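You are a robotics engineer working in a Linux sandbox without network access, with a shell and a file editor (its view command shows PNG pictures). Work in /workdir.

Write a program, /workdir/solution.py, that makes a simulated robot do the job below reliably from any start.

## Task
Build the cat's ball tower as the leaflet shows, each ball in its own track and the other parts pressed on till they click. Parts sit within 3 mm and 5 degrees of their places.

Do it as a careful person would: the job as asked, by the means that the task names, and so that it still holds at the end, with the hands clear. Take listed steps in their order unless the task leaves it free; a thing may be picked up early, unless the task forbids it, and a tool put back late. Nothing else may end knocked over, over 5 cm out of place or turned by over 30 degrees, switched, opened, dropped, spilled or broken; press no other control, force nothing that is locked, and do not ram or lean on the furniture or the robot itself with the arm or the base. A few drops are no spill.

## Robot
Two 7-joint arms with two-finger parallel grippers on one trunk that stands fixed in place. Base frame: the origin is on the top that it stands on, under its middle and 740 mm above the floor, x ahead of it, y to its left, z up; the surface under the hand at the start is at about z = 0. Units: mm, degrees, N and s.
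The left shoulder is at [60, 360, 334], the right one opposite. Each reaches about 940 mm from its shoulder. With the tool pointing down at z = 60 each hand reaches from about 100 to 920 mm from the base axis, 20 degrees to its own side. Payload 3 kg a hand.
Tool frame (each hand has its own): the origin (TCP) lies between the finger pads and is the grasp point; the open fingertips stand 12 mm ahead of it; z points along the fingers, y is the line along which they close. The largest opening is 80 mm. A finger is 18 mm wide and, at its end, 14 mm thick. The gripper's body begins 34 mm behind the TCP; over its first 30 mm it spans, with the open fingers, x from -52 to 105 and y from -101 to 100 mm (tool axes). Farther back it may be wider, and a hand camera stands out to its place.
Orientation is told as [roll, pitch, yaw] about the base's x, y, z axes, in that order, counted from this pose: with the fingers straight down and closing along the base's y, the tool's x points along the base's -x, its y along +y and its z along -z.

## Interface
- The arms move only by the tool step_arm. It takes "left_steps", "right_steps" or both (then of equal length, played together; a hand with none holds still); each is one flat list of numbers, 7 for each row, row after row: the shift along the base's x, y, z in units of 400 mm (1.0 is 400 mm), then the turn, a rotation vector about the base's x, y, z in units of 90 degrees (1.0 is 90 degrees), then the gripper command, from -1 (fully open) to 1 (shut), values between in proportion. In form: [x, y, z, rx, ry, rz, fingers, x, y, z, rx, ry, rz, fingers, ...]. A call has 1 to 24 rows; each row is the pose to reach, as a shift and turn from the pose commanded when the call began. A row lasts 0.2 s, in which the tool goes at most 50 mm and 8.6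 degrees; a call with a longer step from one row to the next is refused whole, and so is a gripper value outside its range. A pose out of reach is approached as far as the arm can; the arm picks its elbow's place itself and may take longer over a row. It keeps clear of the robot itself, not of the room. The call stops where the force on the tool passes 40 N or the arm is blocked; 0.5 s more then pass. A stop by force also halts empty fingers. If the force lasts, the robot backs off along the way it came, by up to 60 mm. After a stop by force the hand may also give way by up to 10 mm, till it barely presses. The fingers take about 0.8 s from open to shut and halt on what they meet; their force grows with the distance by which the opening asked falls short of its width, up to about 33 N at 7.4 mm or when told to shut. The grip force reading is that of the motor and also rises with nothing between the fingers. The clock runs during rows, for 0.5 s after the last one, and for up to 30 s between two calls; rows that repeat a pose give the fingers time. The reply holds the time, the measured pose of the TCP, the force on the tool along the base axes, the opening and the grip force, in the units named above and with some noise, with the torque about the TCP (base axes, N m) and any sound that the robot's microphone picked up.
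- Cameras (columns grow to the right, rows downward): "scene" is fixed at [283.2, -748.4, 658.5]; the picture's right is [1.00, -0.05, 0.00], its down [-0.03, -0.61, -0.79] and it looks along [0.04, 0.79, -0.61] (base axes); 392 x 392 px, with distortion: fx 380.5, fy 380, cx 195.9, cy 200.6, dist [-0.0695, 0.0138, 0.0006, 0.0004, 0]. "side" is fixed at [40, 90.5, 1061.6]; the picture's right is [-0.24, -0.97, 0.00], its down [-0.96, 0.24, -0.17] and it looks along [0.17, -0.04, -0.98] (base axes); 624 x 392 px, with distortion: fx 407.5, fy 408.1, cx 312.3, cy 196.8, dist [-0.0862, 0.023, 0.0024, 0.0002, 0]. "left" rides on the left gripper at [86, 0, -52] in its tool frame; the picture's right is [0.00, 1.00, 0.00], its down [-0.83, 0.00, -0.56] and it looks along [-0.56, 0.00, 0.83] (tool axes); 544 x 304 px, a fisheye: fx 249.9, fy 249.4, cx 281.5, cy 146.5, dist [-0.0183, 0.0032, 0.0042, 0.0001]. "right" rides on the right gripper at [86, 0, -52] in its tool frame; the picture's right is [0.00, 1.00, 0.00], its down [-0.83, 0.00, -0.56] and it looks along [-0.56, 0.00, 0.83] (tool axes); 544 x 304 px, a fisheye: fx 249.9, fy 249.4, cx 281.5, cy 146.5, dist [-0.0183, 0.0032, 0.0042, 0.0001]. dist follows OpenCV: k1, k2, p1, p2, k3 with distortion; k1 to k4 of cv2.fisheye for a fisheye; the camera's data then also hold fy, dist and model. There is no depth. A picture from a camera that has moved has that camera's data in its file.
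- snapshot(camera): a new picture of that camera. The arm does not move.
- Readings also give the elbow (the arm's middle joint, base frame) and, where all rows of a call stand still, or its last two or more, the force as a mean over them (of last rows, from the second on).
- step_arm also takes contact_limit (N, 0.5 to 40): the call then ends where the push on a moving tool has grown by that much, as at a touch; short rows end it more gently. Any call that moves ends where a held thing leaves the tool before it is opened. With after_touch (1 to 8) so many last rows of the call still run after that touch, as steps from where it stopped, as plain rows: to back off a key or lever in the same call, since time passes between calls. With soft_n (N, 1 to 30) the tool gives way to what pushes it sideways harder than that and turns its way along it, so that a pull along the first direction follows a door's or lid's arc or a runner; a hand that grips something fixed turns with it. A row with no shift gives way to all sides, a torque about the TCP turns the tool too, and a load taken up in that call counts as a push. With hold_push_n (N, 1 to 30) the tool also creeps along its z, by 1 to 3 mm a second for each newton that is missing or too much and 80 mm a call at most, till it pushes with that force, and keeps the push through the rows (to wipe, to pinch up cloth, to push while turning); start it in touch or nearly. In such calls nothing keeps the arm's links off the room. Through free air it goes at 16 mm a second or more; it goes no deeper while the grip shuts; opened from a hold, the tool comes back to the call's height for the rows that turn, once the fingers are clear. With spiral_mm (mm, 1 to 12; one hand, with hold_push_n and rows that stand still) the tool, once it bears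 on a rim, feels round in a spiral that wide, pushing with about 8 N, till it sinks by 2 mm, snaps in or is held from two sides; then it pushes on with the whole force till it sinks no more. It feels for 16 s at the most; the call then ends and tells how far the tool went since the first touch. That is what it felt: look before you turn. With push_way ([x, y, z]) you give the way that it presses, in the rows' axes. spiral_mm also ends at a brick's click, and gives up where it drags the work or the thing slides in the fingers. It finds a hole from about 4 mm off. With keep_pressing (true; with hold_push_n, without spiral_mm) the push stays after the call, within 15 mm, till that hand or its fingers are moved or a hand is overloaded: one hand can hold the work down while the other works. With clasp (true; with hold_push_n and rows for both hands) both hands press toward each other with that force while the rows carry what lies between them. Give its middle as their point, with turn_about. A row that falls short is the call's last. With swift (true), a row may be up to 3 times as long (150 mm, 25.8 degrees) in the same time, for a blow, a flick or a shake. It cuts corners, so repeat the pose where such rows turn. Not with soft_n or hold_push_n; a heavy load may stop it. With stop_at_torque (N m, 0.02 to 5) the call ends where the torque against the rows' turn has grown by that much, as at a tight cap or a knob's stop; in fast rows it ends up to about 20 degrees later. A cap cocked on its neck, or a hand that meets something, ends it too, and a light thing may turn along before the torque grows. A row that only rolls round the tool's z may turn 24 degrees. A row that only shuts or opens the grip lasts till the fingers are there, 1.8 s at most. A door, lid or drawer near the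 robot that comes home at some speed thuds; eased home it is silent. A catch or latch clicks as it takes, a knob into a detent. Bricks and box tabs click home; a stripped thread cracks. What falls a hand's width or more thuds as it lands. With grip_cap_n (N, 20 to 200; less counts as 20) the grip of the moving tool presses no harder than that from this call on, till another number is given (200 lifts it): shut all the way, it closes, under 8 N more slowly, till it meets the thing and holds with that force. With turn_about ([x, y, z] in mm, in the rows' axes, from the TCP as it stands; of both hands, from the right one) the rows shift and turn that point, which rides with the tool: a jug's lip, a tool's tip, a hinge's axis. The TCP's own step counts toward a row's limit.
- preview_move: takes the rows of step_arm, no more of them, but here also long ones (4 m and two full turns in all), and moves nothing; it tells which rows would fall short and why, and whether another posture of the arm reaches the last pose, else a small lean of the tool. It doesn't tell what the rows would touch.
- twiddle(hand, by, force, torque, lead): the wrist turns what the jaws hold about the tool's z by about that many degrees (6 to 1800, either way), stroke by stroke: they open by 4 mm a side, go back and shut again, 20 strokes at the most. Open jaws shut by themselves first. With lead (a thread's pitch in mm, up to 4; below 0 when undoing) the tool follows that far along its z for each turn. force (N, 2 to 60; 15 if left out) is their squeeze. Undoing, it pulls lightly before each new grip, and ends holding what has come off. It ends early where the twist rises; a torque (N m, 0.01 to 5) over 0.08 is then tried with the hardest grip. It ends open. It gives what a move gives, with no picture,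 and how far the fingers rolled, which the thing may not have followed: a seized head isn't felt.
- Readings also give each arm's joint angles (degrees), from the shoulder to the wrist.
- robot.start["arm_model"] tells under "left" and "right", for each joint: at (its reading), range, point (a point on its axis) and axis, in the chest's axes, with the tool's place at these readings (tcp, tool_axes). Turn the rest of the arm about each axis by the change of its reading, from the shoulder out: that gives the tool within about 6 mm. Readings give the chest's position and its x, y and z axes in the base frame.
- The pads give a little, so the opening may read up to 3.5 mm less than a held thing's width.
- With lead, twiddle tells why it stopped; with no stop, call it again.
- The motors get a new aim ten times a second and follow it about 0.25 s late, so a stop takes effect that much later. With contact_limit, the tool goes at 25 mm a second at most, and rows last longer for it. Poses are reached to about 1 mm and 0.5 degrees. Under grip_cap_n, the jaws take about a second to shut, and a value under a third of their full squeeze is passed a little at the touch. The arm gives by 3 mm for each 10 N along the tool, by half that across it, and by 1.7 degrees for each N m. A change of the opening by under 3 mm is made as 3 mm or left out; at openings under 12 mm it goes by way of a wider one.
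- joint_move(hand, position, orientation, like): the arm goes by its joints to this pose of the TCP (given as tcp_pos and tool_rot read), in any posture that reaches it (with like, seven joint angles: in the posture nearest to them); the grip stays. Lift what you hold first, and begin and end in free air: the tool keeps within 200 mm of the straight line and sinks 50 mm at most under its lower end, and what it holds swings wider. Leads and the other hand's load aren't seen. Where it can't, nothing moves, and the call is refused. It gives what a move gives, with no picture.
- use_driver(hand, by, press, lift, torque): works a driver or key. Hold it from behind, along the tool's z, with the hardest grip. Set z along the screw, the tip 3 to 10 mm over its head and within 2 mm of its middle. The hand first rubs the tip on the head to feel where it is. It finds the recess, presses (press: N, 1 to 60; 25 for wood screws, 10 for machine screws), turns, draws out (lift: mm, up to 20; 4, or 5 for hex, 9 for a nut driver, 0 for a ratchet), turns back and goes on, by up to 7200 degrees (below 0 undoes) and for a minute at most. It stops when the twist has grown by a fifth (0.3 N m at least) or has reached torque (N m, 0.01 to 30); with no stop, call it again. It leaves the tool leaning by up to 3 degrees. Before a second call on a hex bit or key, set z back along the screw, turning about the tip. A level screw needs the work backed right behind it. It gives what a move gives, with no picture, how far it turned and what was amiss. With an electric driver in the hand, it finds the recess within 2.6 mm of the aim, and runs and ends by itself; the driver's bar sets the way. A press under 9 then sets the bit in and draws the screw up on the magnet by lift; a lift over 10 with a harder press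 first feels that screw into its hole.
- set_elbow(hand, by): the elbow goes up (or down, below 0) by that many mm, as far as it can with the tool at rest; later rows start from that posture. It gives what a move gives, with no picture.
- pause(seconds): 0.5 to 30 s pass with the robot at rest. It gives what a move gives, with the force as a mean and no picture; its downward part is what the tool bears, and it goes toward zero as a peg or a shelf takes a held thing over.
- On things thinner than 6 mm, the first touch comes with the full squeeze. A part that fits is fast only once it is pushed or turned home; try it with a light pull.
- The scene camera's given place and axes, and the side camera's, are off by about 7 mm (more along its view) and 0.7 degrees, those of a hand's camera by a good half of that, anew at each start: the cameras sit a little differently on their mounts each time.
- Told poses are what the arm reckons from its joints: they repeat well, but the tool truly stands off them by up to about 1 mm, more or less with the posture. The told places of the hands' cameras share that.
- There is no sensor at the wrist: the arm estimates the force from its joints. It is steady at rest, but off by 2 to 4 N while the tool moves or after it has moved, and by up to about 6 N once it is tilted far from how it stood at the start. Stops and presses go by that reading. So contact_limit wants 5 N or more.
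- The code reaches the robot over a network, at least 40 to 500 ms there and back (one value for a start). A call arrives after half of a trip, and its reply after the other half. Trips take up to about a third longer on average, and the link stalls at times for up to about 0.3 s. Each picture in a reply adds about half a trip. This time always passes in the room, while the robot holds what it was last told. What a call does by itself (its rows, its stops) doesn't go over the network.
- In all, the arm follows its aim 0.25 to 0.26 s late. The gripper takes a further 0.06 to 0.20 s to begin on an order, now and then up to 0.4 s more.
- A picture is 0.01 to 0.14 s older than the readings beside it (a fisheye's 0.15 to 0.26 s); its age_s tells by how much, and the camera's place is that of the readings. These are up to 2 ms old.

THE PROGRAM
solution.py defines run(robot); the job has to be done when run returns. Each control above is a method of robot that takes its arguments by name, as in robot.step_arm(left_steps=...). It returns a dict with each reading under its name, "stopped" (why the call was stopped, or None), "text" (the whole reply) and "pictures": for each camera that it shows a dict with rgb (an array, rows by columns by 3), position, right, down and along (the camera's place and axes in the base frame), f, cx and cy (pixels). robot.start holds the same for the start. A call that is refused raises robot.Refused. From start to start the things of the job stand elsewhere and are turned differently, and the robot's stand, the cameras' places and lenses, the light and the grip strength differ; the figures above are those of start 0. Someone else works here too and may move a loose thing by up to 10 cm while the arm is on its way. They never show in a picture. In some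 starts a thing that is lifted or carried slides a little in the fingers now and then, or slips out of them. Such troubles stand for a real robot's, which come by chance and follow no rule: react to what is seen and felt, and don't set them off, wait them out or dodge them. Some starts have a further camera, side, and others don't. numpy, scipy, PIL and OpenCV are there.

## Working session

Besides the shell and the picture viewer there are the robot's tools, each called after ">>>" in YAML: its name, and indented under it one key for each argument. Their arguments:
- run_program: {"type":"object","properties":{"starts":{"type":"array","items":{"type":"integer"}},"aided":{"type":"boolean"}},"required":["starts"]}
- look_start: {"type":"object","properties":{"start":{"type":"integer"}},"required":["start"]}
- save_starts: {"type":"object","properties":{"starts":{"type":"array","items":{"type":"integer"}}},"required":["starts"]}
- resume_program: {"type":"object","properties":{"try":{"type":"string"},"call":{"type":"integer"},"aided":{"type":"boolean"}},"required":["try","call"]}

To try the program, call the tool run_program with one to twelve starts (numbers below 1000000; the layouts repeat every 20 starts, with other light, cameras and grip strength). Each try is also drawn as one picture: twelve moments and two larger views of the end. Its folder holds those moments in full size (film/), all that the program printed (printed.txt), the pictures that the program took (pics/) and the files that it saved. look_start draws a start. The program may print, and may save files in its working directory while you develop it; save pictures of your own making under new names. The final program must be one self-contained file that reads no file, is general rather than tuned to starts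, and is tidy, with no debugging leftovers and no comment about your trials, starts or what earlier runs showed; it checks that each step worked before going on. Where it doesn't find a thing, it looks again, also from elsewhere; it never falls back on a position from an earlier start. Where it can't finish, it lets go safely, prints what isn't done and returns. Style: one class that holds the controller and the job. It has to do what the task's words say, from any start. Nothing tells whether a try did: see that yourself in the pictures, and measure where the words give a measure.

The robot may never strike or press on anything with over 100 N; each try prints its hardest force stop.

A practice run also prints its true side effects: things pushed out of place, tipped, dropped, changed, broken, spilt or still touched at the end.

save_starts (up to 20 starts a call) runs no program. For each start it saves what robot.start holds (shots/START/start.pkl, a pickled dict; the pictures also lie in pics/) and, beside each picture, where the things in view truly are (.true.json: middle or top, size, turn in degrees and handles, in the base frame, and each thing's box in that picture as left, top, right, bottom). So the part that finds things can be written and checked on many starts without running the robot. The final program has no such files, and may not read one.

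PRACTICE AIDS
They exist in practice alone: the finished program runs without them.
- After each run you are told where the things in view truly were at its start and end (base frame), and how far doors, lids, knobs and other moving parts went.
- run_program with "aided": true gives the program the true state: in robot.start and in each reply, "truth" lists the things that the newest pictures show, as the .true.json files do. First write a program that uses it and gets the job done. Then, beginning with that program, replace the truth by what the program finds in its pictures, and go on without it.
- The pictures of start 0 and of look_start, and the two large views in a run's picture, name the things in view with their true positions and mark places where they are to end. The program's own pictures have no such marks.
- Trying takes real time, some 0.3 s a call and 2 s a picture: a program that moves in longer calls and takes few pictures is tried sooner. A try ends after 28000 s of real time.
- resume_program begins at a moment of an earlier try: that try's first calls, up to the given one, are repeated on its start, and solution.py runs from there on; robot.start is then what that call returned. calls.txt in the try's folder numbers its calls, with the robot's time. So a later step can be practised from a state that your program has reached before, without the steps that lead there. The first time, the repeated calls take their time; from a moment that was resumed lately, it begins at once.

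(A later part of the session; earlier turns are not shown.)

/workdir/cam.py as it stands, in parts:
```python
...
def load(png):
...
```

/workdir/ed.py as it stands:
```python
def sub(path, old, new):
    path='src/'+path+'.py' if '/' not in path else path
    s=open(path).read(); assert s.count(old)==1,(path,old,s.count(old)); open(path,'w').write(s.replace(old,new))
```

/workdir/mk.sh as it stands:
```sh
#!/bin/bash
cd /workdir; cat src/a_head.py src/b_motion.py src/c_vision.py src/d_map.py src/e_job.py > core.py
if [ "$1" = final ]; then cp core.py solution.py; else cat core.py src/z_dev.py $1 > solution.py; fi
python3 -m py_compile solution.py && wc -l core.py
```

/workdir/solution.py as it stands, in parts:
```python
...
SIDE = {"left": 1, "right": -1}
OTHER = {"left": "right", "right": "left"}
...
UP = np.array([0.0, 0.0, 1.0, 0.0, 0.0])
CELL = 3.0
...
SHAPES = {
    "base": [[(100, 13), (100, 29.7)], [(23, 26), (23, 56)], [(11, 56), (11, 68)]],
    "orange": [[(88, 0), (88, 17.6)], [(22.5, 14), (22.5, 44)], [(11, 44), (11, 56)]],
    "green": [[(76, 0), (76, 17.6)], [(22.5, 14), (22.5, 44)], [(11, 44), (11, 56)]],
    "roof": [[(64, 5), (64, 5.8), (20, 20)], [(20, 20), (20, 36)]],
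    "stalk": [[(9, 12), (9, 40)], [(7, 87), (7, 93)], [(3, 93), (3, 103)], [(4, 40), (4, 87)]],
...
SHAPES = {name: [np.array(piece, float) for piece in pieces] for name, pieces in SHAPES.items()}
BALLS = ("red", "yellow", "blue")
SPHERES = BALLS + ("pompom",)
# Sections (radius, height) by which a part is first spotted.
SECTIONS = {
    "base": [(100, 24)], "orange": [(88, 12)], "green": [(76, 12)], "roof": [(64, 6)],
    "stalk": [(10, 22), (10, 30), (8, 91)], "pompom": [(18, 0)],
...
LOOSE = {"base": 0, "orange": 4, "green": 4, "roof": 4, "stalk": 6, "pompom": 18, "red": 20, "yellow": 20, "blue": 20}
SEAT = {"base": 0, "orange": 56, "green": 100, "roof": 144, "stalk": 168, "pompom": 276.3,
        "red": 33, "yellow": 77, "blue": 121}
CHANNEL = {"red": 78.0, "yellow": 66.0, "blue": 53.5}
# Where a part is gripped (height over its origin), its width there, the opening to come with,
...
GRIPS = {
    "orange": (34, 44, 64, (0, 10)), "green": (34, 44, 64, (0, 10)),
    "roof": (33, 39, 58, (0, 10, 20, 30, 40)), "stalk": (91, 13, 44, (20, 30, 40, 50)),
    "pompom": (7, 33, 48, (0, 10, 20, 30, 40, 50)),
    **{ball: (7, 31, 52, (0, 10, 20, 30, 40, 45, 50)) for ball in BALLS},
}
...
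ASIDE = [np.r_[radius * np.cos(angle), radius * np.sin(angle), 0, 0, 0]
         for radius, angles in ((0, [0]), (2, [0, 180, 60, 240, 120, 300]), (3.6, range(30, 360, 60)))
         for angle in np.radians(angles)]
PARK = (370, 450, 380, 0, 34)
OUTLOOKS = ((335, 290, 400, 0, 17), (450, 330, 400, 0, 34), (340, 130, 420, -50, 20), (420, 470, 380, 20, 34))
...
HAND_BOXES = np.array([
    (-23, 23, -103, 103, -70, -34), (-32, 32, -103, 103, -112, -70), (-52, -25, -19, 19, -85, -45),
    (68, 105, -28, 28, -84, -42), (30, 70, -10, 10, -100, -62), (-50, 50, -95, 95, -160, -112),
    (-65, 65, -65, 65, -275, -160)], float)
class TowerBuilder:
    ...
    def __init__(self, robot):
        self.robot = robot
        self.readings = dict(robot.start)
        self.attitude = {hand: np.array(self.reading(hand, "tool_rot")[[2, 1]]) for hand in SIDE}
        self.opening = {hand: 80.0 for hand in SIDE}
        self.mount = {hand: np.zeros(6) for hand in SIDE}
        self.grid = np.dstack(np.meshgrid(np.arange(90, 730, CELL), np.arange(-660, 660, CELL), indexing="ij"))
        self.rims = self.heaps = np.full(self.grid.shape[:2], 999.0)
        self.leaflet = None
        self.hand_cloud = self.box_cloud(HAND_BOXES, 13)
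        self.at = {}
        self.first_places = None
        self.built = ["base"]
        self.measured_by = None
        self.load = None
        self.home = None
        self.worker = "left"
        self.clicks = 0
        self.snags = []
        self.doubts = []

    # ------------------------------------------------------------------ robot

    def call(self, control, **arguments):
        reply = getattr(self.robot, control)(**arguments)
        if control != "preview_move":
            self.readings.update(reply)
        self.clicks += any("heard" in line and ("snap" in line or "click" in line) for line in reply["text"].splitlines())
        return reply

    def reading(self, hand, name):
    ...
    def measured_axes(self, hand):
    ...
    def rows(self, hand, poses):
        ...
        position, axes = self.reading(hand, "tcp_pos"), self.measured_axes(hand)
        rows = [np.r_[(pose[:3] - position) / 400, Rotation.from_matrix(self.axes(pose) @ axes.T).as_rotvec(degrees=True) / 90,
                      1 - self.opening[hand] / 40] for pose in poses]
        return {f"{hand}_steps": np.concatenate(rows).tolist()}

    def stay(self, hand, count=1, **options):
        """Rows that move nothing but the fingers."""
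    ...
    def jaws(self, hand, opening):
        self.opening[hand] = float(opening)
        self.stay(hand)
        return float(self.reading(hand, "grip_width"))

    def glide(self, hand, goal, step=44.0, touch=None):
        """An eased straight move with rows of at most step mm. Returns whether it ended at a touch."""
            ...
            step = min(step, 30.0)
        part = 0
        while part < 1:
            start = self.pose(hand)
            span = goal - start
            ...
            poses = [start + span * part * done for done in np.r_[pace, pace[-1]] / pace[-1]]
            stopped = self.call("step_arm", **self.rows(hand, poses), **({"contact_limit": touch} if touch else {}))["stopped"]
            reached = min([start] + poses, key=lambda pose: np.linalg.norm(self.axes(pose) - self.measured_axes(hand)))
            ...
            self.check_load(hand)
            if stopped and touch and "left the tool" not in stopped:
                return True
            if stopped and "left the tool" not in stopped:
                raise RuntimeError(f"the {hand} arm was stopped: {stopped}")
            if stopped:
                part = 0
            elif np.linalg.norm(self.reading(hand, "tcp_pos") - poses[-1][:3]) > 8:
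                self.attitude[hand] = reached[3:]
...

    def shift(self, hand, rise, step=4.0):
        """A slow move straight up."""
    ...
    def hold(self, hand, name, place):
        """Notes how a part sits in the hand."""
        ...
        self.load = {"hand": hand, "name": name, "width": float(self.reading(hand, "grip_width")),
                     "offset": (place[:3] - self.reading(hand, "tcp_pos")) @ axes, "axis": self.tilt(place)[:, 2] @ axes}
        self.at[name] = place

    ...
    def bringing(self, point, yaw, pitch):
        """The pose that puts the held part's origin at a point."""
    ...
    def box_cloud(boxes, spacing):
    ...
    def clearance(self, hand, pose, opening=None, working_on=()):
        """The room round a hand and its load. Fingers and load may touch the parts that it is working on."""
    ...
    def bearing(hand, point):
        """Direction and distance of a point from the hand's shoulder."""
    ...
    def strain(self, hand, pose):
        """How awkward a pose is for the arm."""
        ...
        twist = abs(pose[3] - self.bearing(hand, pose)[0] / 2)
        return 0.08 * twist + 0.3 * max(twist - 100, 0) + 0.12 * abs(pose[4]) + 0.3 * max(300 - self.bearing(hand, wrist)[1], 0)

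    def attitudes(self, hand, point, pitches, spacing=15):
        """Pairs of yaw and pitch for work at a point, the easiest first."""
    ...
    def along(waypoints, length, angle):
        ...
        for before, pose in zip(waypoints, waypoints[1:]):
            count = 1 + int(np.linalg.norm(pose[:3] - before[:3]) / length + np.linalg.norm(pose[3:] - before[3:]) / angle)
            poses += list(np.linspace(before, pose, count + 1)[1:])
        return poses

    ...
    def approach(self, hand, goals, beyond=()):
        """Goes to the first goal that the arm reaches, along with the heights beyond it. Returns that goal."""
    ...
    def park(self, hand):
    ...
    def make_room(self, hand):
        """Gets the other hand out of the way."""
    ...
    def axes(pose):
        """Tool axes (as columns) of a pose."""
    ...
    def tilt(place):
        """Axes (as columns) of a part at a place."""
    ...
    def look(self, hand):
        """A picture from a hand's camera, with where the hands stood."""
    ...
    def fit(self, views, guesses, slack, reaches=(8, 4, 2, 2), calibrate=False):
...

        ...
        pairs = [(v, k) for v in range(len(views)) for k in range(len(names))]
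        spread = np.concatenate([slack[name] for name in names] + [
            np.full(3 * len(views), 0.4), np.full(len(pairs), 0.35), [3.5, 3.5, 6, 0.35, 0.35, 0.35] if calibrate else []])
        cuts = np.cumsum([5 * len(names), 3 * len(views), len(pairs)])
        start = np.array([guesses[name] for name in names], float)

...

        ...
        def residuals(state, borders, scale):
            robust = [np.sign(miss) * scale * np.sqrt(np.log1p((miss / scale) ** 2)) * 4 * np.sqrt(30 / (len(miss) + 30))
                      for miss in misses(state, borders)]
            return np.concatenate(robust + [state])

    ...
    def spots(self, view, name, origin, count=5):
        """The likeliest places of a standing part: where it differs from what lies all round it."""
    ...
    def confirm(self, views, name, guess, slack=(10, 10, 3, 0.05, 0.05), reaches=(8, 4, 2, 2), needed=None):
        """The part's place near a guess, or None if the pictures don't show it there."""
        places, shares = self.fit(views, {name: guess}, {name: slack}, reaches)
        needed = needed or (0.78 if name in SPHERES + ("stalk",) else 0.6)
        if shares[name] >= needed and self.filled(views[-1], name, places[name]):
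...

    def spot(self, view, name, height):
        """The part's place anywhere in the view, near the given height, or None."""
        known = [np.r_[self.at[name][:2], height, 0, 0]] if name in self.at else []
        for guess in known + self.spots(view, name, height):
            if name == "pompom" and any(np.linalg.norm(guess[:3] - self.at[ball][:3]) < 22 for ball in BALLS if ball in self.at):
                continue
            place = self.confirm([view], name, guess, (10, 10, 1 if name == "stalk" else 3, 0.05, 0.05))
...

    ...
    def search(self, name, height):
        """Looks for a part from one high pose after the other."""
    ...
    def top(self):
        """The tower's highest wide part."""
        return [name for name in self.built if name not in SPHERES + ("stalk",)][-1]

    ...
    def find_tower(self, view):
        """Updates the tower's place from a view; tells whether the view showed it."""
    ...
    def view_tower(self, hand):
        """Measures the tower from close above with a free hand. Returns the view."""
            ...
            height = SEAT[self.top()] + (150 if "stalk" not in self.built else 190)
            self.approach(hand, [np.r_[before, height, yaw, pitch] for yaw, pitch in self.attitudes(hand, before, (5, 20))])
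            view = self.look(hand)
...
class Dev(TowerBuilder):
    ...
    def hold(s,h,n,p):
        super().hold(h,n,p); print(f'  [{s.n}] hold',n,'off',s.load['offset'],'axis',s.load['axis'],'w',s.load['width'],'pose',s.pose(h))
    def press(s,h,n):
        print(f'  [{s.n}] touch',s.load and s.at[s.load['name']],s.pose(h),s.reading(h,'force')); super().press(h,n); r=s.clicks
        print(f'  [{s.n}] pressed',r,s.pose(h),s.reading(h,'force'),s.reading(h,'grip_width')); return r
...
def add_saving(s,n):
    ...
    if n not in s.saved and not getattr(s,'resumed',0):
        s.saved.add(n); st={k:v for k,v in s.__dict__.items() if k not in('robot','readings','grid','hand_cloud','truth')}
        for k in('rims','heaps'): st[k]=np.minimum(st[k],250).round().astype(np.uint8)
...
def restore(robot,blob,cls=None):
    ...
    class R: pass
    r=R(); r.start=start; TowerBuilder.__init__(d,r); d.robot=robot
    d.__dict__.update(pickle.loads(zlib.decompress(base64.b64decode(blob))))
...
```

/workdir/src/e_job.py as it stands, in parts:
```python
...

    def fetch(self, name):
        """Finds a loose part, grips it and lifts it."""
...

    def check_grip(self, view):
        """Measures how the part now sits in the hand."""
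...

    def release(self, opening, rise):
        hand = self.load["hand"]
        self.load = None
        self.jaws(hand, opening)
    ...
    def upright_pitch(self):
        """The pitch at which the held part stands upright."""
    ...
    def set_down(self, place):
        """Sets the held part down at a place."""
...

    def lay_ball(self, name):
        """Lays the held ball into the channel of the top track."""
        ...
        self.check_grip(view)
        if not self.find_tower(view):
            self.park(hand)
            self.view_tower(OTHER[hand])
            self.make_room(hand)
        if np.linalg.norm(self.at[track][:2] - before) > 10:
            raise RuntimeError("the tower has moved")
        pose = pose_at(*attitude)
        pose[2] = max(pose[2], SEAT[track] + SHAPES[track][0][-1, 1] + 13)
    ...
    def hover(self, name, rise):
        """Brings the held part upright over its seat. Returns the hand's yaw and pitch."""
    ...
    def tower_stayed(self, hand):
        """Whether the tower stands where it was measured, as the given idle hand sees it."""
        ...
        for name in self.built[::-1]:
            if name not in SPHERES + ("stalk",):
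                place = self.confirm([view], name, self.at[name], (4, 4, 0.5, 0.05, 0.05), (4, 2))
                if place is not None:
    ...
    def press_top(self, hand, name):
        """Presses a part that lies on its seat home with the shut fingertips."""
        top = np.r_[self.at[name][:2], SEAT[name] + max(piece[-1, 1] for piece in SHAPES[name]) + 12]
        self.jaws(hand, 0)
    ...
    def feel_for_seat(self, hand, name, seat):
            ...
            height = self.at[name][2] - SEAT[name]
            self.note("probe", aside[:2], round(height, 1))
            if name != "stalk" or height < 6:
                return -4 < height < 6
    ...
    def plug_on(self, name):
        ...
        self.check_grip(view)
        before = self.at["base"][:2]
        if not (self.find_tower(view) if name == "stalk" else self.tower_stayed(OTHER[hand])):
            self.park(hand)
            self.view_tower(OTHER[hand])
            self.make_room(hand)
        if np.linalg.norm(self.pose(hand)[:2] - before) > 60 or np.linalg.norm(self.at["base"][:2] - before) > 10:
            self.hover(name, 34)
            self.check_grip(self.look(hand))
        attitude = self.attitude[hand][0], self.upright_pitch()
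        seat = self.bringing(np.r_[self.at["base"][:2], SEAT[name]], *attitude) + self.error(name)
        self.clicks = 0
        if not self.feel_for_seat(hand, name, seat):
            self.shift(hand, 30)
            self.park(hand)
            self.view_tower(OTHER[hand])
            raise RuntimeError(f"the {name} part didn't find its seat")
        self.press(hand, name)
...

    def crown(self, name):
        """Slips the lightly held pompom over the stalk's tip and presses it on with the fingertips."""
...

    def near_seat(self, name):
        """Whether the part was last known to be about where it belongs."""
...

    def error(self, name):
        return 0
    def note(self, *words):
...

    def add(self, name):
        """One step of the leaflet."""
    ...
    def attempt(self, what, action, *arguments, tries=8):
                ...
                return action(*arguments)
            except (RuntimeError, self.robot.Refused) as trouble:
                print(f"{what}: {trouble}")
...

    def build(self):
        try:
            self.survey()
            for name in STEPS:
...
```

```bash
cd /workdir && cp -r src src_bak1 && python3 - <<'E'
from ed import sub
# ---- motion
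sub('b_motion','''        self.clicks += any("heard" in line and ("snap" in line or "click" in line) for line in reply["text"].splitlines())
''','''        sounds = " ".join(line for line in reply["text"].splitlines() if "heard" in line)
        self.clicks += "snap" in sounds or "click" in sounds
''')
sub('b_motion','''        rows = [np.r_[(pose[:3] - position) / 400, Rotation.from_matrix(self.axes(pose) @ axes.T).as_rotvec(degrees=True) / 90,
                      1 - self.opening[hand] / 40] for pose in poses]
        return {f"{hand}_steps": np.concatenate(rows).tolist()}
''','''        rows = []
        for pose in poses:
            turn = Rotation.from_matrix(self.axes(pose) @ axes.T).as_rotvec(degrees=True)
            rows += np.r_[(pose[:3] - position) / 400, turn / 90, 1 - self.opening[hand] / 40].tolist()
        return {f"{hand}_steps": rows}
''')
sub('b_motion','''        self.stay(hand)
        return float(self.reading(hand, "grip_width"))
''','''        self.stay(hand)
''')
sub('b_motion','''        part = 0
        while part < 1:''','''        options = {"contact_limit": touch} if touch else {}
        part = 0
        while part < 1:''')
sub('b_motion','''**({"contact_limit": touch} if touch else {}))["stopped"]''','''**options)["stopped"]''')
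sub('b_motion','''            if stopped and touch and "left the tool" not in stopped:
                return True
            if stopped and "left the tool" not in stopped:
                raise RuntimeError(f"the {hand} arm was stopped: {stopped}")
            if stopped:
                part = 0
            elif''','''            if stopped and "left the tool" in stopped:
                part = 0
            elif stopped and touch:
                return True
            elif stopped:
                raise RuntimeError(f"the {hand} arm was stopped: {stopped}")
            elif''')
sub('b_motion','''                     "offset": (place[:3] - self.reading(hand, "tcp_pos")) @ axes, "axis": self.tilt(place)[:, 2] @ axes}''',
'''                     "offset": (place[:3] - self.reading(hand, "tcp_pos")) @ axes,
                     "axis": self.tilt(place)[:, 2] @ axes}''')
sub('b_motion','''        return 0.08 * twist + 0.3 * max(twist - 100, 0) + 0.12 * abs(pose[4]) + 0.3 * max(300 - self.bearing(hand, wrist)[1], 0)''',
'''        cramp = max(300 - self.bearing(hand, wrist)[1], 0)
        return 0.08 * twist + 0.3 * max(twist - 100, 0) + 0.12 * abs(pose[4]) + 0.3 * cramp''')
sub('b_motion','''            count = 1 + int(np.linalg.norm(pose[:3] - before[:3]) / length + np.linalg.norm(pose[3:] - before[3:]) / angle)
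''','''            span = pose - before
            count = 1 + int(np.linalg.norm(span[:3]) / length + np.linalg.norm(span[3:]) / angle)
''')
sub('b_motion','''        self.readings = dict(robot.start)
''','''        self.troubles = (RuntimeError, ValueError, cv2.error, robot.Refused)
        self.readings = dict(robot.start)
''')
sub('b_motion','''        self.mount = {hand: np.zeros(6) for hand in SIDE}
        self.grid = np.dstack(np.meshgrid(np.arange(90, 730, CELL), np.arange(-660, 660, CELL), indexing="ij"))
        self.rims = self.heaps = np.full(self.grid.shape[:2], 999.0)
        self.leaflet = None
        self.hand_cloud = self.box_cloud(HAND_BOXES, 13)
        self.at = {}
        self.first_places = None
        self.built = ["base"]
        self.measured_by = None
        self.load = None
        self.home = None
        self.worker = "left"
        self.clicks = 0
        self.snags = []
        self.doubts = []
''','''        self.hand_cloud = self.box_cloud(HAND_BOXES, 13)
        self.mount = {hand: np.zeros(6) for hand in SIDE}  # each camera's shift and turn off its told place
        self.grid = np.dstack(np.meshgrid(np.arange(90, 730, CELL), np.arange(-660, 660, CELL), indexing="ij"))
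        self.rims = self.heaps = np.full(self.grid.shape[:2], 999.0)  # distances from trays' rims and from cloth
        self.leaflet = None
        self.at = {}  # each part's place
        self.first_places = None
        self.built = ["base"]
        self.measured_by = None  # the hand that last measured the tower
        self.load = None  # the held part and how it sits in the hand
        self.home = None  # where it was taken from
        self.worker = "left"  # the hand that brought the last part
        self.clicks = 0
        self.snags = []  # where fingertips have met something unmapped
        self.doubts = []
''')
# ---- vision
sub('c_vision','''        spread = np.concatenate([slack[name] for name in names] + [
            np.full(3 * len(views), 0.4), np.full(len(pairs), 0.35), [3.5, 3.5, 6, 0.35, 0.35, 0.35] if calibrate else []])
''','''        # Unknowns: the places, a small shift of each view, a swell of each outline, and the camera's mount.
        spread = np.concatenate([*(slack[name] for name in names), np.full(3 * len(views), 0.4),
                                 np.full(len(pairs), 0.35), [3.5, 3.5, 6, 0.35, 0.35, 0.35] if calibrate else []])
''')
sub('c_vision','''            robust = [np.sign(miss) * scale * np.sqrt(np.log1p((miss / scale) ** 2)) * 4 * np.sqrt(30 / (len(miss) + 30))
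''','''            robust = [4 * scale * np.sign(miss) * np.sqrt(np.log1p((miss / scale) ** 2) * 30 / (len(miss) + 30))
''')
sub('d_map','''        for guess in known + self.spots(view, name, height):
            if name == "pompom" and any(np.linalg.norm(guess[:3] - self.at[ball][:3]) < 22 for ball in BALLS if ball in self.at):
''','''        balls = [self.at[ball][:3] for ball in BALLS if ball in self.at]
        for guess in known + self.spots(view, name, height):
            if name == "pompom" and any(np.linalg.norm(guess[:3] - ball) < 22 for ball in balls):
''')
sub('d_map','''[np.r_[before, height, yaw, pitch] for yaw, pitch in self.attitudes(hand, before, (5, 20))])''','''[np.r_[before, height, pair] for pair in self.attitudes(hand, before, (5, 20))])''')
sub('d_map','''if name not in SPHERES + ("stalk",)][-1]''','''if name in WIDE][-1]''')
sub('d_map','''(0.78 if name in SPHERES + ("stalk",) else 0.6)''','''(0.6 if name in WIDE else 0.78)''')
sub('a_head','''SPHERES = BALLS + ("pompom",)
''','''SPHERES = BALLS + ("pompom",)
WIDE = ("base", "orange", "green", "roof")
HEIGHT = {name: max(piece[-1, 1] for piece in pieces) for name, pieces in SHAPES.items()}
''')
sub('a_head','(0, 10, 20, 30, 40, 45, 50)','(0, 10, 20, 30, 40, 45, 50, 55)')
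sub('a_head','''CHANNEL = {''','''# How far from the tower's axis each ball is let go.
CHANNEL = {''')
sub('a_head','''PARK = (370''','''# Poses of the left hand for waiting and for looking over the table; the right hand mirrors them.
PARK = (370''')
# ---- job
s=open('src/e_job.py').read()
a=s.index('    def fetch(self, name):'); b=s.index('    def check_grip(')
s=s[:a]+'''    def reach_for(self, name):
        """Brings a hand high over a loose part. Returns the hand and its gripping pose, counted from the part."""
        place = self.at[name]
        nearer = "left" if place[1] > 0 else "right"
        for hand in (nearer, OTHER[nearer]):
            self.make_room(hand)
            grasps = self.grasps(hand, name, place)
            if not grasps:
                continue
            if name in WIDE and self.measured_by != hand:
                self.view_tower(hand)
            self.jaws(hand, 80)
            try:
                above = self.approach(hand, [pose + 105 * UP for _, pose, _ in grasps], beyond=(-50, -105))
                return hand, above - 105 * UP - np.r_[place[:3], 0, 0]
            except RuntimeError as trouble:
                print(f"reaching for the {name} part: {trouble}")
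        self.search(name, LOOSE[name])
        raise RuntimeError(f"there is no room to grip the {name} part")

    def close_in(self, hand, name, to_grip):
        """Measures a loose part from high and from close above. Returns the pose for gripping it."""
        height, _, opening, _ = GRIPS[name]
        views = [self.look(hand)]
        seen = self.spot(views[0], name, LOOSE[name])
        if seen is None:
            self.search(name, LOOSE[name])
            raise RuntimeError(f"the {name} part wasn't where it was expected")
        moved = np.linalg.norm(seen[:2] - self.at[name][:2])
        self.at[name], grip = seen, np.r_[seen[:3], 0, 0] + to_grip
        if moved > 15 or self.clearance(hand, grip, opening, (name,)) < 1:
            raise RuntimeError(f"the {name} part has moved")
        self.glide(hand, grip + (HEIGHT[name] - height + 24) * UP, 20)
        views.append(self.look(hand))
        place = self.confirm(views, name, seen, (5, 5, 0.7 if name == "stalk" else 2, 0.05, 0.05), (4, 2, 2), 0.6)
        if place is None:
            self.shift(hand, 50, 20)
            raise RuntimeError(f"the {name} part has moved")
        self.at[name] = place
        return np.r_[place[:3], 0, 0] + to_grip

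    def fetch(self, name):
        """Finds a loose part, grips it and lifts it."""
        if name not in self.at:
            self.search(name, LOOSE[name])
        height, width, opening, _ = GRIPS[name]
        clear = HEIGHT[name] - height + 44
        hand, to_grip = self.reach_for(name)
        grip = self.close_in(hand, name, to_grip)
        self.jaws(hand, opening)
        if self.glide(hand, grip + 8 * UP, 4, touch=8) or self.glide(hand, grip, 2, touch=8):
            if self.pose(hand)[2] > grip[2] + 1.5:
                self.avoid_fingertips(hand)
                self.shift(hand, clear)
                raise RuntimeError(f"the hand met something beside the {name} part")
            self.shift(hand, 1.5)
        if name == "pompom":  # felt is only held lightly
            self.jaws(hand, width)
            self.stay(hand, 8)
        else:
            self.jaws(hand, 0)
        if abs(self.reading(hand, "grip_width") - width) > 5:
            self.jaws(hand, opening)
            self.shift(hand, clear)
            raise RuntimeError(f"the {name} part isn't between the fingers")
        self.home, self.snags = self.at[name], []
        place, across = self.home.copy(), self.measured_axes(hand)[:, 1]
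        place[:3] -= across * np.dot(place[:3] - self.reading(hand, "tcp_pos"), across)
        self.hold(hand, name, place)
        self.shift(hand, 24)

    def avoid_fingertips(self, hand):
        """Marks where the fingertips stand as taken."""
        for side in (-1, 1):
            tip = [0, side * (self.opening[hand] / 2 + 7), 12]
            self.snags.append(self.reading(hand, "tcp_pos") + self.measured_axes(hand) @ tip)

'''+s[b:]
a=s.index('    def error(self'); b=s.index('    def add(self')
s=s[:a]+s[b:]
a=s.index('    def crown(self'); b=s.index('    def near_seat(')
s=s[:a]+'''    def slip_over_tip(self, hand, seat, attitude):
        """Lowers the held pompom over the stalk's tip, and again a little aside as long as the tip pushes it up
        in the fingers. Tells whether the tip went in."""
        for aside in ASIDE[:7]:
            pose = self.bringing(seat, *attitude) + 0.8 * aside
            for rise, step in ((22, 6), (14, 2), (6.5, 1)):
                self.glide(hand, pose + rise * UP, step)
            self.check_grip(self.look(hand))
            if self.at["pompom"][2] < seat[2] + 9:
                return True
            self.shift(hand, 12)
            if self.load["offset"][2] < -4:
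                break
        return False

    def crown(self, name):
        """Sets the held pompom on the stalk and presses it on with the fingertips."""
        hand = self.load["hand"]
        attitude = self.hover(name, 45)
        view = self.look(hand)
        self.check_grip(view)
        before = self.at["base"][:2]
        if not self.find_tower(view):
            self.look_again(hand)
        if np.linalg.norm(self.pose(hand)[:2] - before) > 60 or np.linalg.norm(self.at["base"][:2] - before) > 10:
            raise RuntimeError("the tower has moved")
        tip = self.confirm([view], "stalk", self.at["stalk"], (1, 1, 0.2, 0.05, 0.05), (4, 2, 2))
        tip = self.at["stalk"] if tip is None else tip
        self.clicks = 0
        if not self.slip_over_tip(hand, np.r_[tip[:2], SEAT[name]], attitude):
            self.shift(hand, 30)
            self.set_down(self.home)
            raise RuntimeError("the pompom didn't find the stalk's tip")
        self.shift(hand, SEAT[name] + 2.5 - self.at[name][2], 1)
        self.release(52, 50)
        self.press_top(hand, name)
        self.shift(hand, 30, 20)

'''+s[b:]
open('src/e_job.py','w').write(s)
sub('e_job','''            self.note("probe", aside[:2], round(height, 1))
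''','')
sub('e_job',' + self.error(name)','')
sub('e_job','''    def lay_ball(self, name):''','''    def look_again(self, hand):
        """Withdraws a laden hand and measures the tower with the other one."""
        self.park(hand)
        self.view_tower(OTHER[hand])
        self.make_room(hand)

    def lay_ball(self, name):''')
sub('e_job','''        if not self.find_tower(view):
            self.park(hand)
            self.view_tower(OTHER[hand])
            self.make_room(hand)
        if np.linalg.norm(self.at[track][:2] - before) > 10:
            raise RuntimeError("the tower has moved")
''','''        if not self.find_tower(view):
            self.look_again(hand)
            if np.linalg.norm(self.at[track][:2] - before) <= 10:
                attitude = self.approach(hand, [pose + 85 * UP for pose in poses], beyond=(-85,))[3:]
        if np.linalg.norm(self.at[track][:2] - before) > 10:
            raise RuntimeError("the tower has moved")
''')
sub('e_job','''        if not (self.find_tower(view) if name == "stalk" else self.tower_stayed(OTHER[hand])):
            self.park(hand)
            self.view_tower(OTHER[hand])
            self.make_room(hand)
        if np.linalg.norm(self.pose(hand)[:2] - before) > 60 or np.linalg.norm(self.at["base"][:2] - before) > 10:
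            self.hover(name, 34)
''','''        seen = self.find_tower(view) if name == "stalk" else self.tower_stayed(OTHER[hand])
        if not seen:
            self.look_again(hand)
        if not seen or np.linalg.norm(self.at["base"][:2] - before) > 10:
            self.hover(name, 34)
''')
sub('e_job','''        before = self.at["base"][:2]
        if not self.find_tower(view):
            self.look_again(hand)
        if np.linalg.norm(self.pose(hand)[:2] - before) > 60 or np.linalg.norm(self.at["base"][:2] - before) > 10:
            raise RuntimeError("the tower has moved")
''','''        before = self.at["base"][:2]
        seen = self.find_tower(view)
        if not seen:
            self.look_again(hand)
        if not seen or np.linalg.norm(self.at["base"][:2] - before) > 10:
            attitude = self.hover(name, 45)
            view = self.look(hand)
            self.check_grip(view)
            self.find_tower(view)
''')
sub('e_job','''            self.shift(hand, 30)
            self.park(hand)
            self.view_tower(OTHER[hand])
''','''            self.shift(hand, 30)
            self.look_again(hand)
''')
sub('e_job','''            if name not in SPHERES + ("stalk",):
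                place''','''            if name in WIDE:
                place''')
sub('e_job','''SEAT[name] + max(piece[-1, 1] for piece in SHAPES[name]) + 12]''','''SEAT[name] + HEIGHT[name] + 12]''')
s=open('src/e_job.py').read()
s=s.replace('except (RuntimeError, self.robot.Refused) as trouble','except self.troubles as trouble')
s=s.replace('''    def build(self):
''','''    def build(self):
        """The whole job. Ends with empty hands drawn back, and prints how far it got."""
''').replace('''    def release(self, opening, rise):
''','''    def release(self, opening, rise):
        """Lets the held part go and draws the hand up."""
''')
open('src/e_job.py','w').write(s)
sub('z_dev',"not in('robot','readings',","not in('robot','troubles','readings',")
sub('z_dev',"r=R(); r.start=start;","r=R(); r.start=start; r.Refused=robot.Refused;")
E
./mk.sh final; awk 'length>120{print FILENAME":"FNR": "$0}' solution.py; sed -n '/def look_again/,/def near_seat/p' solution.py
```

```text
1246 core.py
    def look_again(self, hand):
        """Withdraws a laden hand and measures the tower with the other one."""
        self.park(hand)
        self.view_tower(OTHER[hand])
        self.make_room(hand)

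    def lay_ball(self, name):
        """Lays the held ball into the channel of the top track."""
        hand, track = self.load["hand"], self.top()

        def pose_at(yaw, pitch):
            outward = -np.array([np.cos(np.radians(yaw)), np.sin(np.radians(yaw))])
            return self.bringing(np.r_[self.at[track][:2] + CHANNEL[name] * outward, SEAT[name]], yaw, pitch)

        before = self.at[track][:2]
        poses = [pose_at(*pair) for pair in self.attitudes(hand, before, (0,))]
        poses = [pose for pose in poses if self.clearance(hand, pose, 40, self.built) > 3]
        poses.sort(key=lambda pose: self.strain(hand, pose))
        attitude = self.approach(hand, [pose + 85 * UP for pose in poses], beyond=(-85,))[3:]
        view = self.look(hand)
        self.check_grip(view)
        if not self.find_tower(view):
            self.look_again(hand)
            if np.linalg.norm(self.at[track][:2] - before) <= 10:
                attitude = self.approach(hand, [pose + 85 * UP for pose in poses], beyond=(-85,))[3:]
        if np.linalg.norm(self.at[track][:2] - before) > 10:
            raise RuntimeError("the tower has moved")
        pose = pose_at(*attitude)
        pose[2] = max(pose[2], SEAT[track] + SHAPES[track][0][-1, 1] + 13)
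        self.glide(hand, pose + 25 * UP, 15)
        self.glide(hand, pose + 5 * UP, 4, touch=7) or self.glide(hand, pose, 1.2, touch=6)
        if self.pose(hand)[2] > pose[2] + 3:
            self.shift(hand, 40)
            raise RuntimeError(f"the {name} ball met something over its track")
        self.release(38, 30)
        self.shift(hand, 50, 20)

    def hover(self, name, rise):
        """Brings the held part upright over its seat. Returns the hand's yaw and pitch."""
        hand = self.load["hand"]
        seat = np.r_[self.at["base"][:2], SEAT[name]]
        poses = [self.bringing(seat, *pair) for pair in self.attitudes(hand, seat, (self.upright_pitch(),))]
        poses = [pose for pose in poses if self.clearance(hand, pose, GRIPS[name][2], self.built) > 5]
        return self.approach(hand, [pose + rise * UP for pose in poses], beyond=(-rise,))[3:]

    def tower_stayed(self, hand):
        """Whether the tower stands where it was measured, as the given idle hand sees it."""
        view = self.look(hand)
        for name in self.built[::-1]:
            if name in WIDE:
                place = self.confirm([view], name, self.at[name], (4, 4, 0.5, 0.05, 0.05), (4, 2))
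                if place is not None:
                    return np.linalg.norm(place[:2] - self.at[name][:2]) < 4
        return False

    def press(self, hand, name):
        """Pushes straight down till the part clicks, then eases off."""
        def nudge(rise):
            rows = [[0, 0, share * rise / 400, 0, 0, 0, 1 - self.opening[hand] / 40] for share in (0.5, 1, 1)]
            return self.call("step_arm", **{f"{hand}_steps": sum(rows, [])})

        aim = self.pose(hand)[2]
        for _ in range(14):
            force = self.reading(hand, "force")[2]
            if self.clicks or force > 34:
                break
            step = 3 if force < 6 else 1.5
            aim -= step
            if nudge(-step)["stopped"]:
                return
        if self.pose(hand)[2] > aim + 1.5:
            nudge(self.pose(hand)[2] - aim - 0.5)

    def press_top(self, hand, name):
        """Presses a part that lies on its seat home with the shut fingertips."""
        top = np.r_[self.at[name][:2], SEAT[name] + HEIGHT[name] + 12]
        self.jaws(hand, 0)
        pairs = [(self.attitude[hand][0], 0)] + self.attitudes(hand, top, (0,))
        above = self.approach(hand, [np.r_[top, pair] + 32 * UP for pair in pairs], beyond=(-32,))
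        if self.glide(hand, above - 18 * UP, 4, touch=7) or self.glide(hand, above - 36 * UP, 1.5, touch=7):
            if self.pose(hand)[2] < top[2] + 8:
                self.press(hand, name)
        self.shift(hand, 30, 8)

    def feel_for_seat(self, hand, name, seat):
        """Lowers the held part and feels about if it meets a rim. Tells whether it sank in.

        Rubbing round would only swing the stalk in the fingers, so that is dabbed down spot by spot."""
        self.glide(hand, seat + 22 * UP, 4, touch=7)
        for aside in ASIDE:
            self.glide(hand, seat + aside + 16 * UP, 2, touch=7)
            self.glide(hand, seat + aside - 1.5 * UP, 1.2, touch=6 if name == "stalk" else 9)
            if name != "stalk" and self.at[name][2] > SEAT[name] + 6:
                self.stay(hand, 2, hold_push_n=10, push_way=[0, 0, -1], spiral_mm=5)
                self.check_load(hand)
            height = self.at[name][2] - SEAT[name]
            if name != "stalk" or height < 6:
                return -4 < height < 6
            self.shift(hand, max(16 - height, 3), 2)
        return False

    def plug_on(self, name):
        """Sets the held track, roof or stalk on the tower and presses it home."""
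        hand = self.load["hand"]
        self.hover(name, 34)
        view = self.look(hand)
        self.check_grip(view)
        before = self.at["base"][:2]
        seen = self.find_tower(view) if name == "stalk" else self.tower_stayed(OTHER[hand])
        if not seen:
            self.look_again(hand)
        if not seen or np.linalg.norm(self.at["base"][:2] - before) > 10:
            self.hover(name, 34)
            self.check_grip(self.look(hand))
        attitude = self.attitude[hand][0], self.upright_pitch()
        seat = self.bringing(np.r_[self.at["base"][:2], SEAT[name]], *attitude)
        self.clicks = 0
        if not self.feel_for_seat(hand, name, seat):
            self.shift(hand, 30)
            self.look_again(hand)
            raise RuntimeError(f"the {name} part didn't find its seat")
        self.press(hand, name)
        self.at[name] = np.r_[self.at["base"][:2], SEAT[name], 0, 0]
        self.release(GRIPS[name][2] - 6, 36)
        self.shift(hand, 70, 20)

    def slip_over_tip(self, hand, seat, attitude):
        """Lowers the held pompom over the stalk's tip, and again a little aside as long as the tip pushes it up
        in the fingers. Tells whether the tip went in."""
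        for aside in ASIDE[:7]:
            pose = self.bringing(seat, *attitude) + 0.8 * aside
            for rise, step in ((22, 6), (14, 2), (6.5, 1)):
                self.glide(hand, pose + rise * UP, step)
            self.check_grip(self.look(hand))
            if self.at["pompom"][2] < seat[2] + 9:
                return True
            self.shift(hand, 12)
            if self.load["offset"][2] < -4:
                break
        return False

    def crown(self, name):
        """Sets the held pompom on the stalk and presses it on with the fingertips."""
        hand = self.load["hand"]
        attitude = self.hover(name, 45)
        view = self.look(hand)
        self.check_grip(view)
        before = self.at["base"][:2]
        seen = self.find_tower(view)
        if not seen:
            self.look_again(hand)
        if not seen or np.linalg.norm(self.at["base"][:2] - before) > 10:
            attitude = self.hover(name, 45)
            view = self.look(hand)
            self.check_grip(view)
            self.find_tower(view)
        tip = self.confirm([view], "stalk", self.at["stalk"], (1, 1, 0.2, 0.05, 0.05), (4, 2, 2))
        tip = self.at["stalk"] if tip is None else tip
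        self.clicks = 0
        if not self.slip_over_tip(hand, np.r_[tip[:2], SEAT[name]], attitude):
            self.shift(hand, 30)
            self.set_down(self.home)
            raise RuntimeError("the pompom didn't find the stalk's tip")
        self.shift(hand, SEAT[name] + 2.5 - self.at[name][2], 1)
        self.release(52, 50)
        self.press_top(hand, name)
        self.shift(hand, 30, 20)

    def near_seat(self, name):
```

```bash
cd /workdir && python3 - <<'E'
from ed import sub
s=open('src/e_job.py').read()
def cut(s,a,b,new=''):
    i=s.index(a); j=s.index(b,i); return s[:i]+new+s[j:]
s=cut(s,'    def lay_ball(','    def tower_stayed(','''    def seated(self, name, yaw, pitch):
        """The pose that puts the held part on its seat. A ball goes on the camera's side of the tower."""
        outward = -np.array([np.cos(np.radians(yaw)), np.sin(np.radians(yaw))])
        return self.bringing(np.r_[self.at["base"][:2] + CHANNEL.get(name, 0) * outward, SEAT[name]], yaw, pitch)

    def hover(self, name, rise):
        """Brings the held part upright over its seat."""
        hand = self.load["hand"]
        pitch, opening, margin = (0, 40, 3) if name in BALLS else (self.upright_pitch(), GRIPS[name][2], 5)
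        poses = [self.seated(name, *pair) for pair in self.attitudes(hand, self.at["base"], (pitch,))]
        poses = [pose for pose in poses if self.clearance(hand, pose, opening, self.built) > margin]
        poses.sort(key=lambda pose: self.strain(hand, pose))
        self.approach(hand, [pose + rise * UP for pose in poses], beyond=(-rise,))

''')
s=s.replace('''    def press(self, hand, name):''','''    def line_up(self, name, rise):
        """Hovers over the seat and measures the held part and the tower there. Returns the view."""
        hand = self.load["hand"]
        for just_measured in (False, True):
            before = self.at["base"][:2]
            self.hover(name, rise)
            view = self.look(hand)
            self.check_grip(view)
            # A wide part hides the tower from the hand that holds it.
            seen = self.tower_stayed(OTHER[hand]) if name in WIDE else self.find_tower(view)
            if not (seen or just_measured):
                self.look_again(hand)
            elif np.linalg.norm(self.at["base"][:2] - before) <= 10:
                return view
        raise RuntimeError("the tower has moved")

    def lay_ball(self, name):
        """Lays the held ball into the channel of the top track."""
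        hand, track = self.load["hand"], self.top()
        self.line_up(name, 85)
        pose = self.seated(name, *self.attitude[hand])
        pose[2] = max(pose[2], SEAT[track] + SHAPES[track][0][-1, 1] + 13)
        self.glide(hand, pose + 25 * UP, 15)
        if not self.glide(hand, pose + 5 * UP, 4, touch=7):
            self.glide(hand, pose, 1.2, touch=6)
        if self.pose(hand)[2] > pose[2] + 3:
            self.shift(hand, 40)
            raise RuntimeError(f"the {name} ball met something over its track")
        self.release(38, 30)
        self.shift(hand, 50, 20)

    def press(self, hand, name):''')
s=cut(s,'''        self.hover(name, 34)
        view''','        self.clicks = 0','''        self.line_up(name, 34)
        seat = self.seated(name, self.attitude[hand][0], self.upright_pitch())
''')
s=cut(s,'        attitude = self.hover(name, 45)','        tip = self.confirm','''        view = self.line_up(name, 45)
''')
s=s.replace('np.r_[tip[:2], SEAT[name]], attitude):','np.r_[tip[:2], SEAT[name]]):')
s=s.replace('def slip_over_tip(self, hand, seat, attitude):','def slip_over_tip(self, hand, seat):')
s=s.replace('''        """Lowers the held pompom over the stalk's tip, and again a little aside as long as the tip pushes it up
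        in the fingers. Tells whether the tip went in."""''','''        """Lowers the held pompom over the stalk's tip. Tells whether the tip went in.

        A tip that misses the hole pushes the pompom up in the fingers; then it is tried again a little aside."""''')
s=s.replace('self.bringing(seat, *attitude) + 0.8','self.bringing(seat, *self.attitude[hand]) + 0.8')
s=s.replace('def press(self, hand, name):','def press(self, hand):').replace('self.press(hand, name)','self.press(hand)')
open('src/e_job.py','w').write(s)
sub('z_dev','def press(s,h,n):','def press(s,h):')
sub('z_dev','super().press(h,n)','super().press(h)')
E
./mk.sh final; awk 'length>120{print FILENAME":"FNR": "$0}' solution.py; sed -n '/def near_seat/,$p' solution.py
```

```text
1232 core.py
    def near_seat(self, name):
        """Whether the part was last known to be about where it belongs."""
        if name not in self.at:
            return False
        radius = np.linalg.norm(self.at[name][:2] - self.at["base"][:2])
        return abs(radius - CHANNEL.get(name, 0)) < 9 and abs(self.at[name][2] - SEAT[name]) < 7

    def check_seat(self, hand, name):
        """Looks whether the part is in its place, and presses it again if it hasn't clicked."""
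        self.jaws(hand, 80)
        for take in (lambda: self.look(hand), lambda: self.view_tower(hand), lambda: self.outlook(hand, OUTLOOKS[2])):
            view = take()
            place = self.spot(view, name, SEAT[name])
            if place is not None:
                self.at[name] = place
                if self.near_seat(name):
                    break
        else:
            self.search(name, LOOSE[name])
            raise RuntimeError(f"the {name} part isn't in its place")
        if name not in BALLS:
            for _ in range(2):
                if not self.clicks:
                    self.press_top(hand, name)
            if not self.clicks:
                self.doubts.append(f"No click was heard from the {name} part.")
            self.at[name][2:] = SEAT[name], 0, 0
        self.built.append(name)
        if name == self.top():
            self.tower_is(self.at[name], hand)

    def add(self, name):
        """One step of the leaflet."""
        if self.load is None and not self.near_seat(name):
            self.fetch(name)
        if self.load is not None:
            self.worker = self.load["hand"]
            self.make_room(self.worker)
            (self.lay_ball if name in BALLS else self.crown if name == "pompom" else self.plug_on)(name)
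        self.check_seat(self.worker, name)

    def attempt(self, what, action, *arguments, tries=8):
        """Repeats an action till it works."""
        for _ in range(tries):
            try:
                return action(*arguments)
            except self.troubles as trouble:
                print(f"{what}: {trouble}")
        raise RuntimeError(f"gave up {what}")

    def build(self):
        """The whole job. Ends with empty hands drawn back, and prints how far it got."""
        try:
            self.survey()
            for name in STEPS:
                if name not in SPHERES:
                    self.attempt("moving the pompom aside", self.rescue_pompom, name)
                self.attempt(f"adding the {name} part", self.add, name)
        except self.troubles as trouble:
            print(trouble)
        try:
            if self.load is not None:
                self.attempt("putting a part back", self.set_down, self.home, tries=2)
            for hand in SIDE:
                self.attempt(f"clearing the {hand} hand", self.park, hand, tries=2)
        except RuntimeError as trouble:
            print(trouble)
        missing = [name for name in STEPS if name not in self.built]
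        print("Not on the tower: " + ", ".join(missing) if missing else "The tower is built.", *self.doubts, sep="\n")


def run(robot):
    TowerBuilder(robot).build()
```

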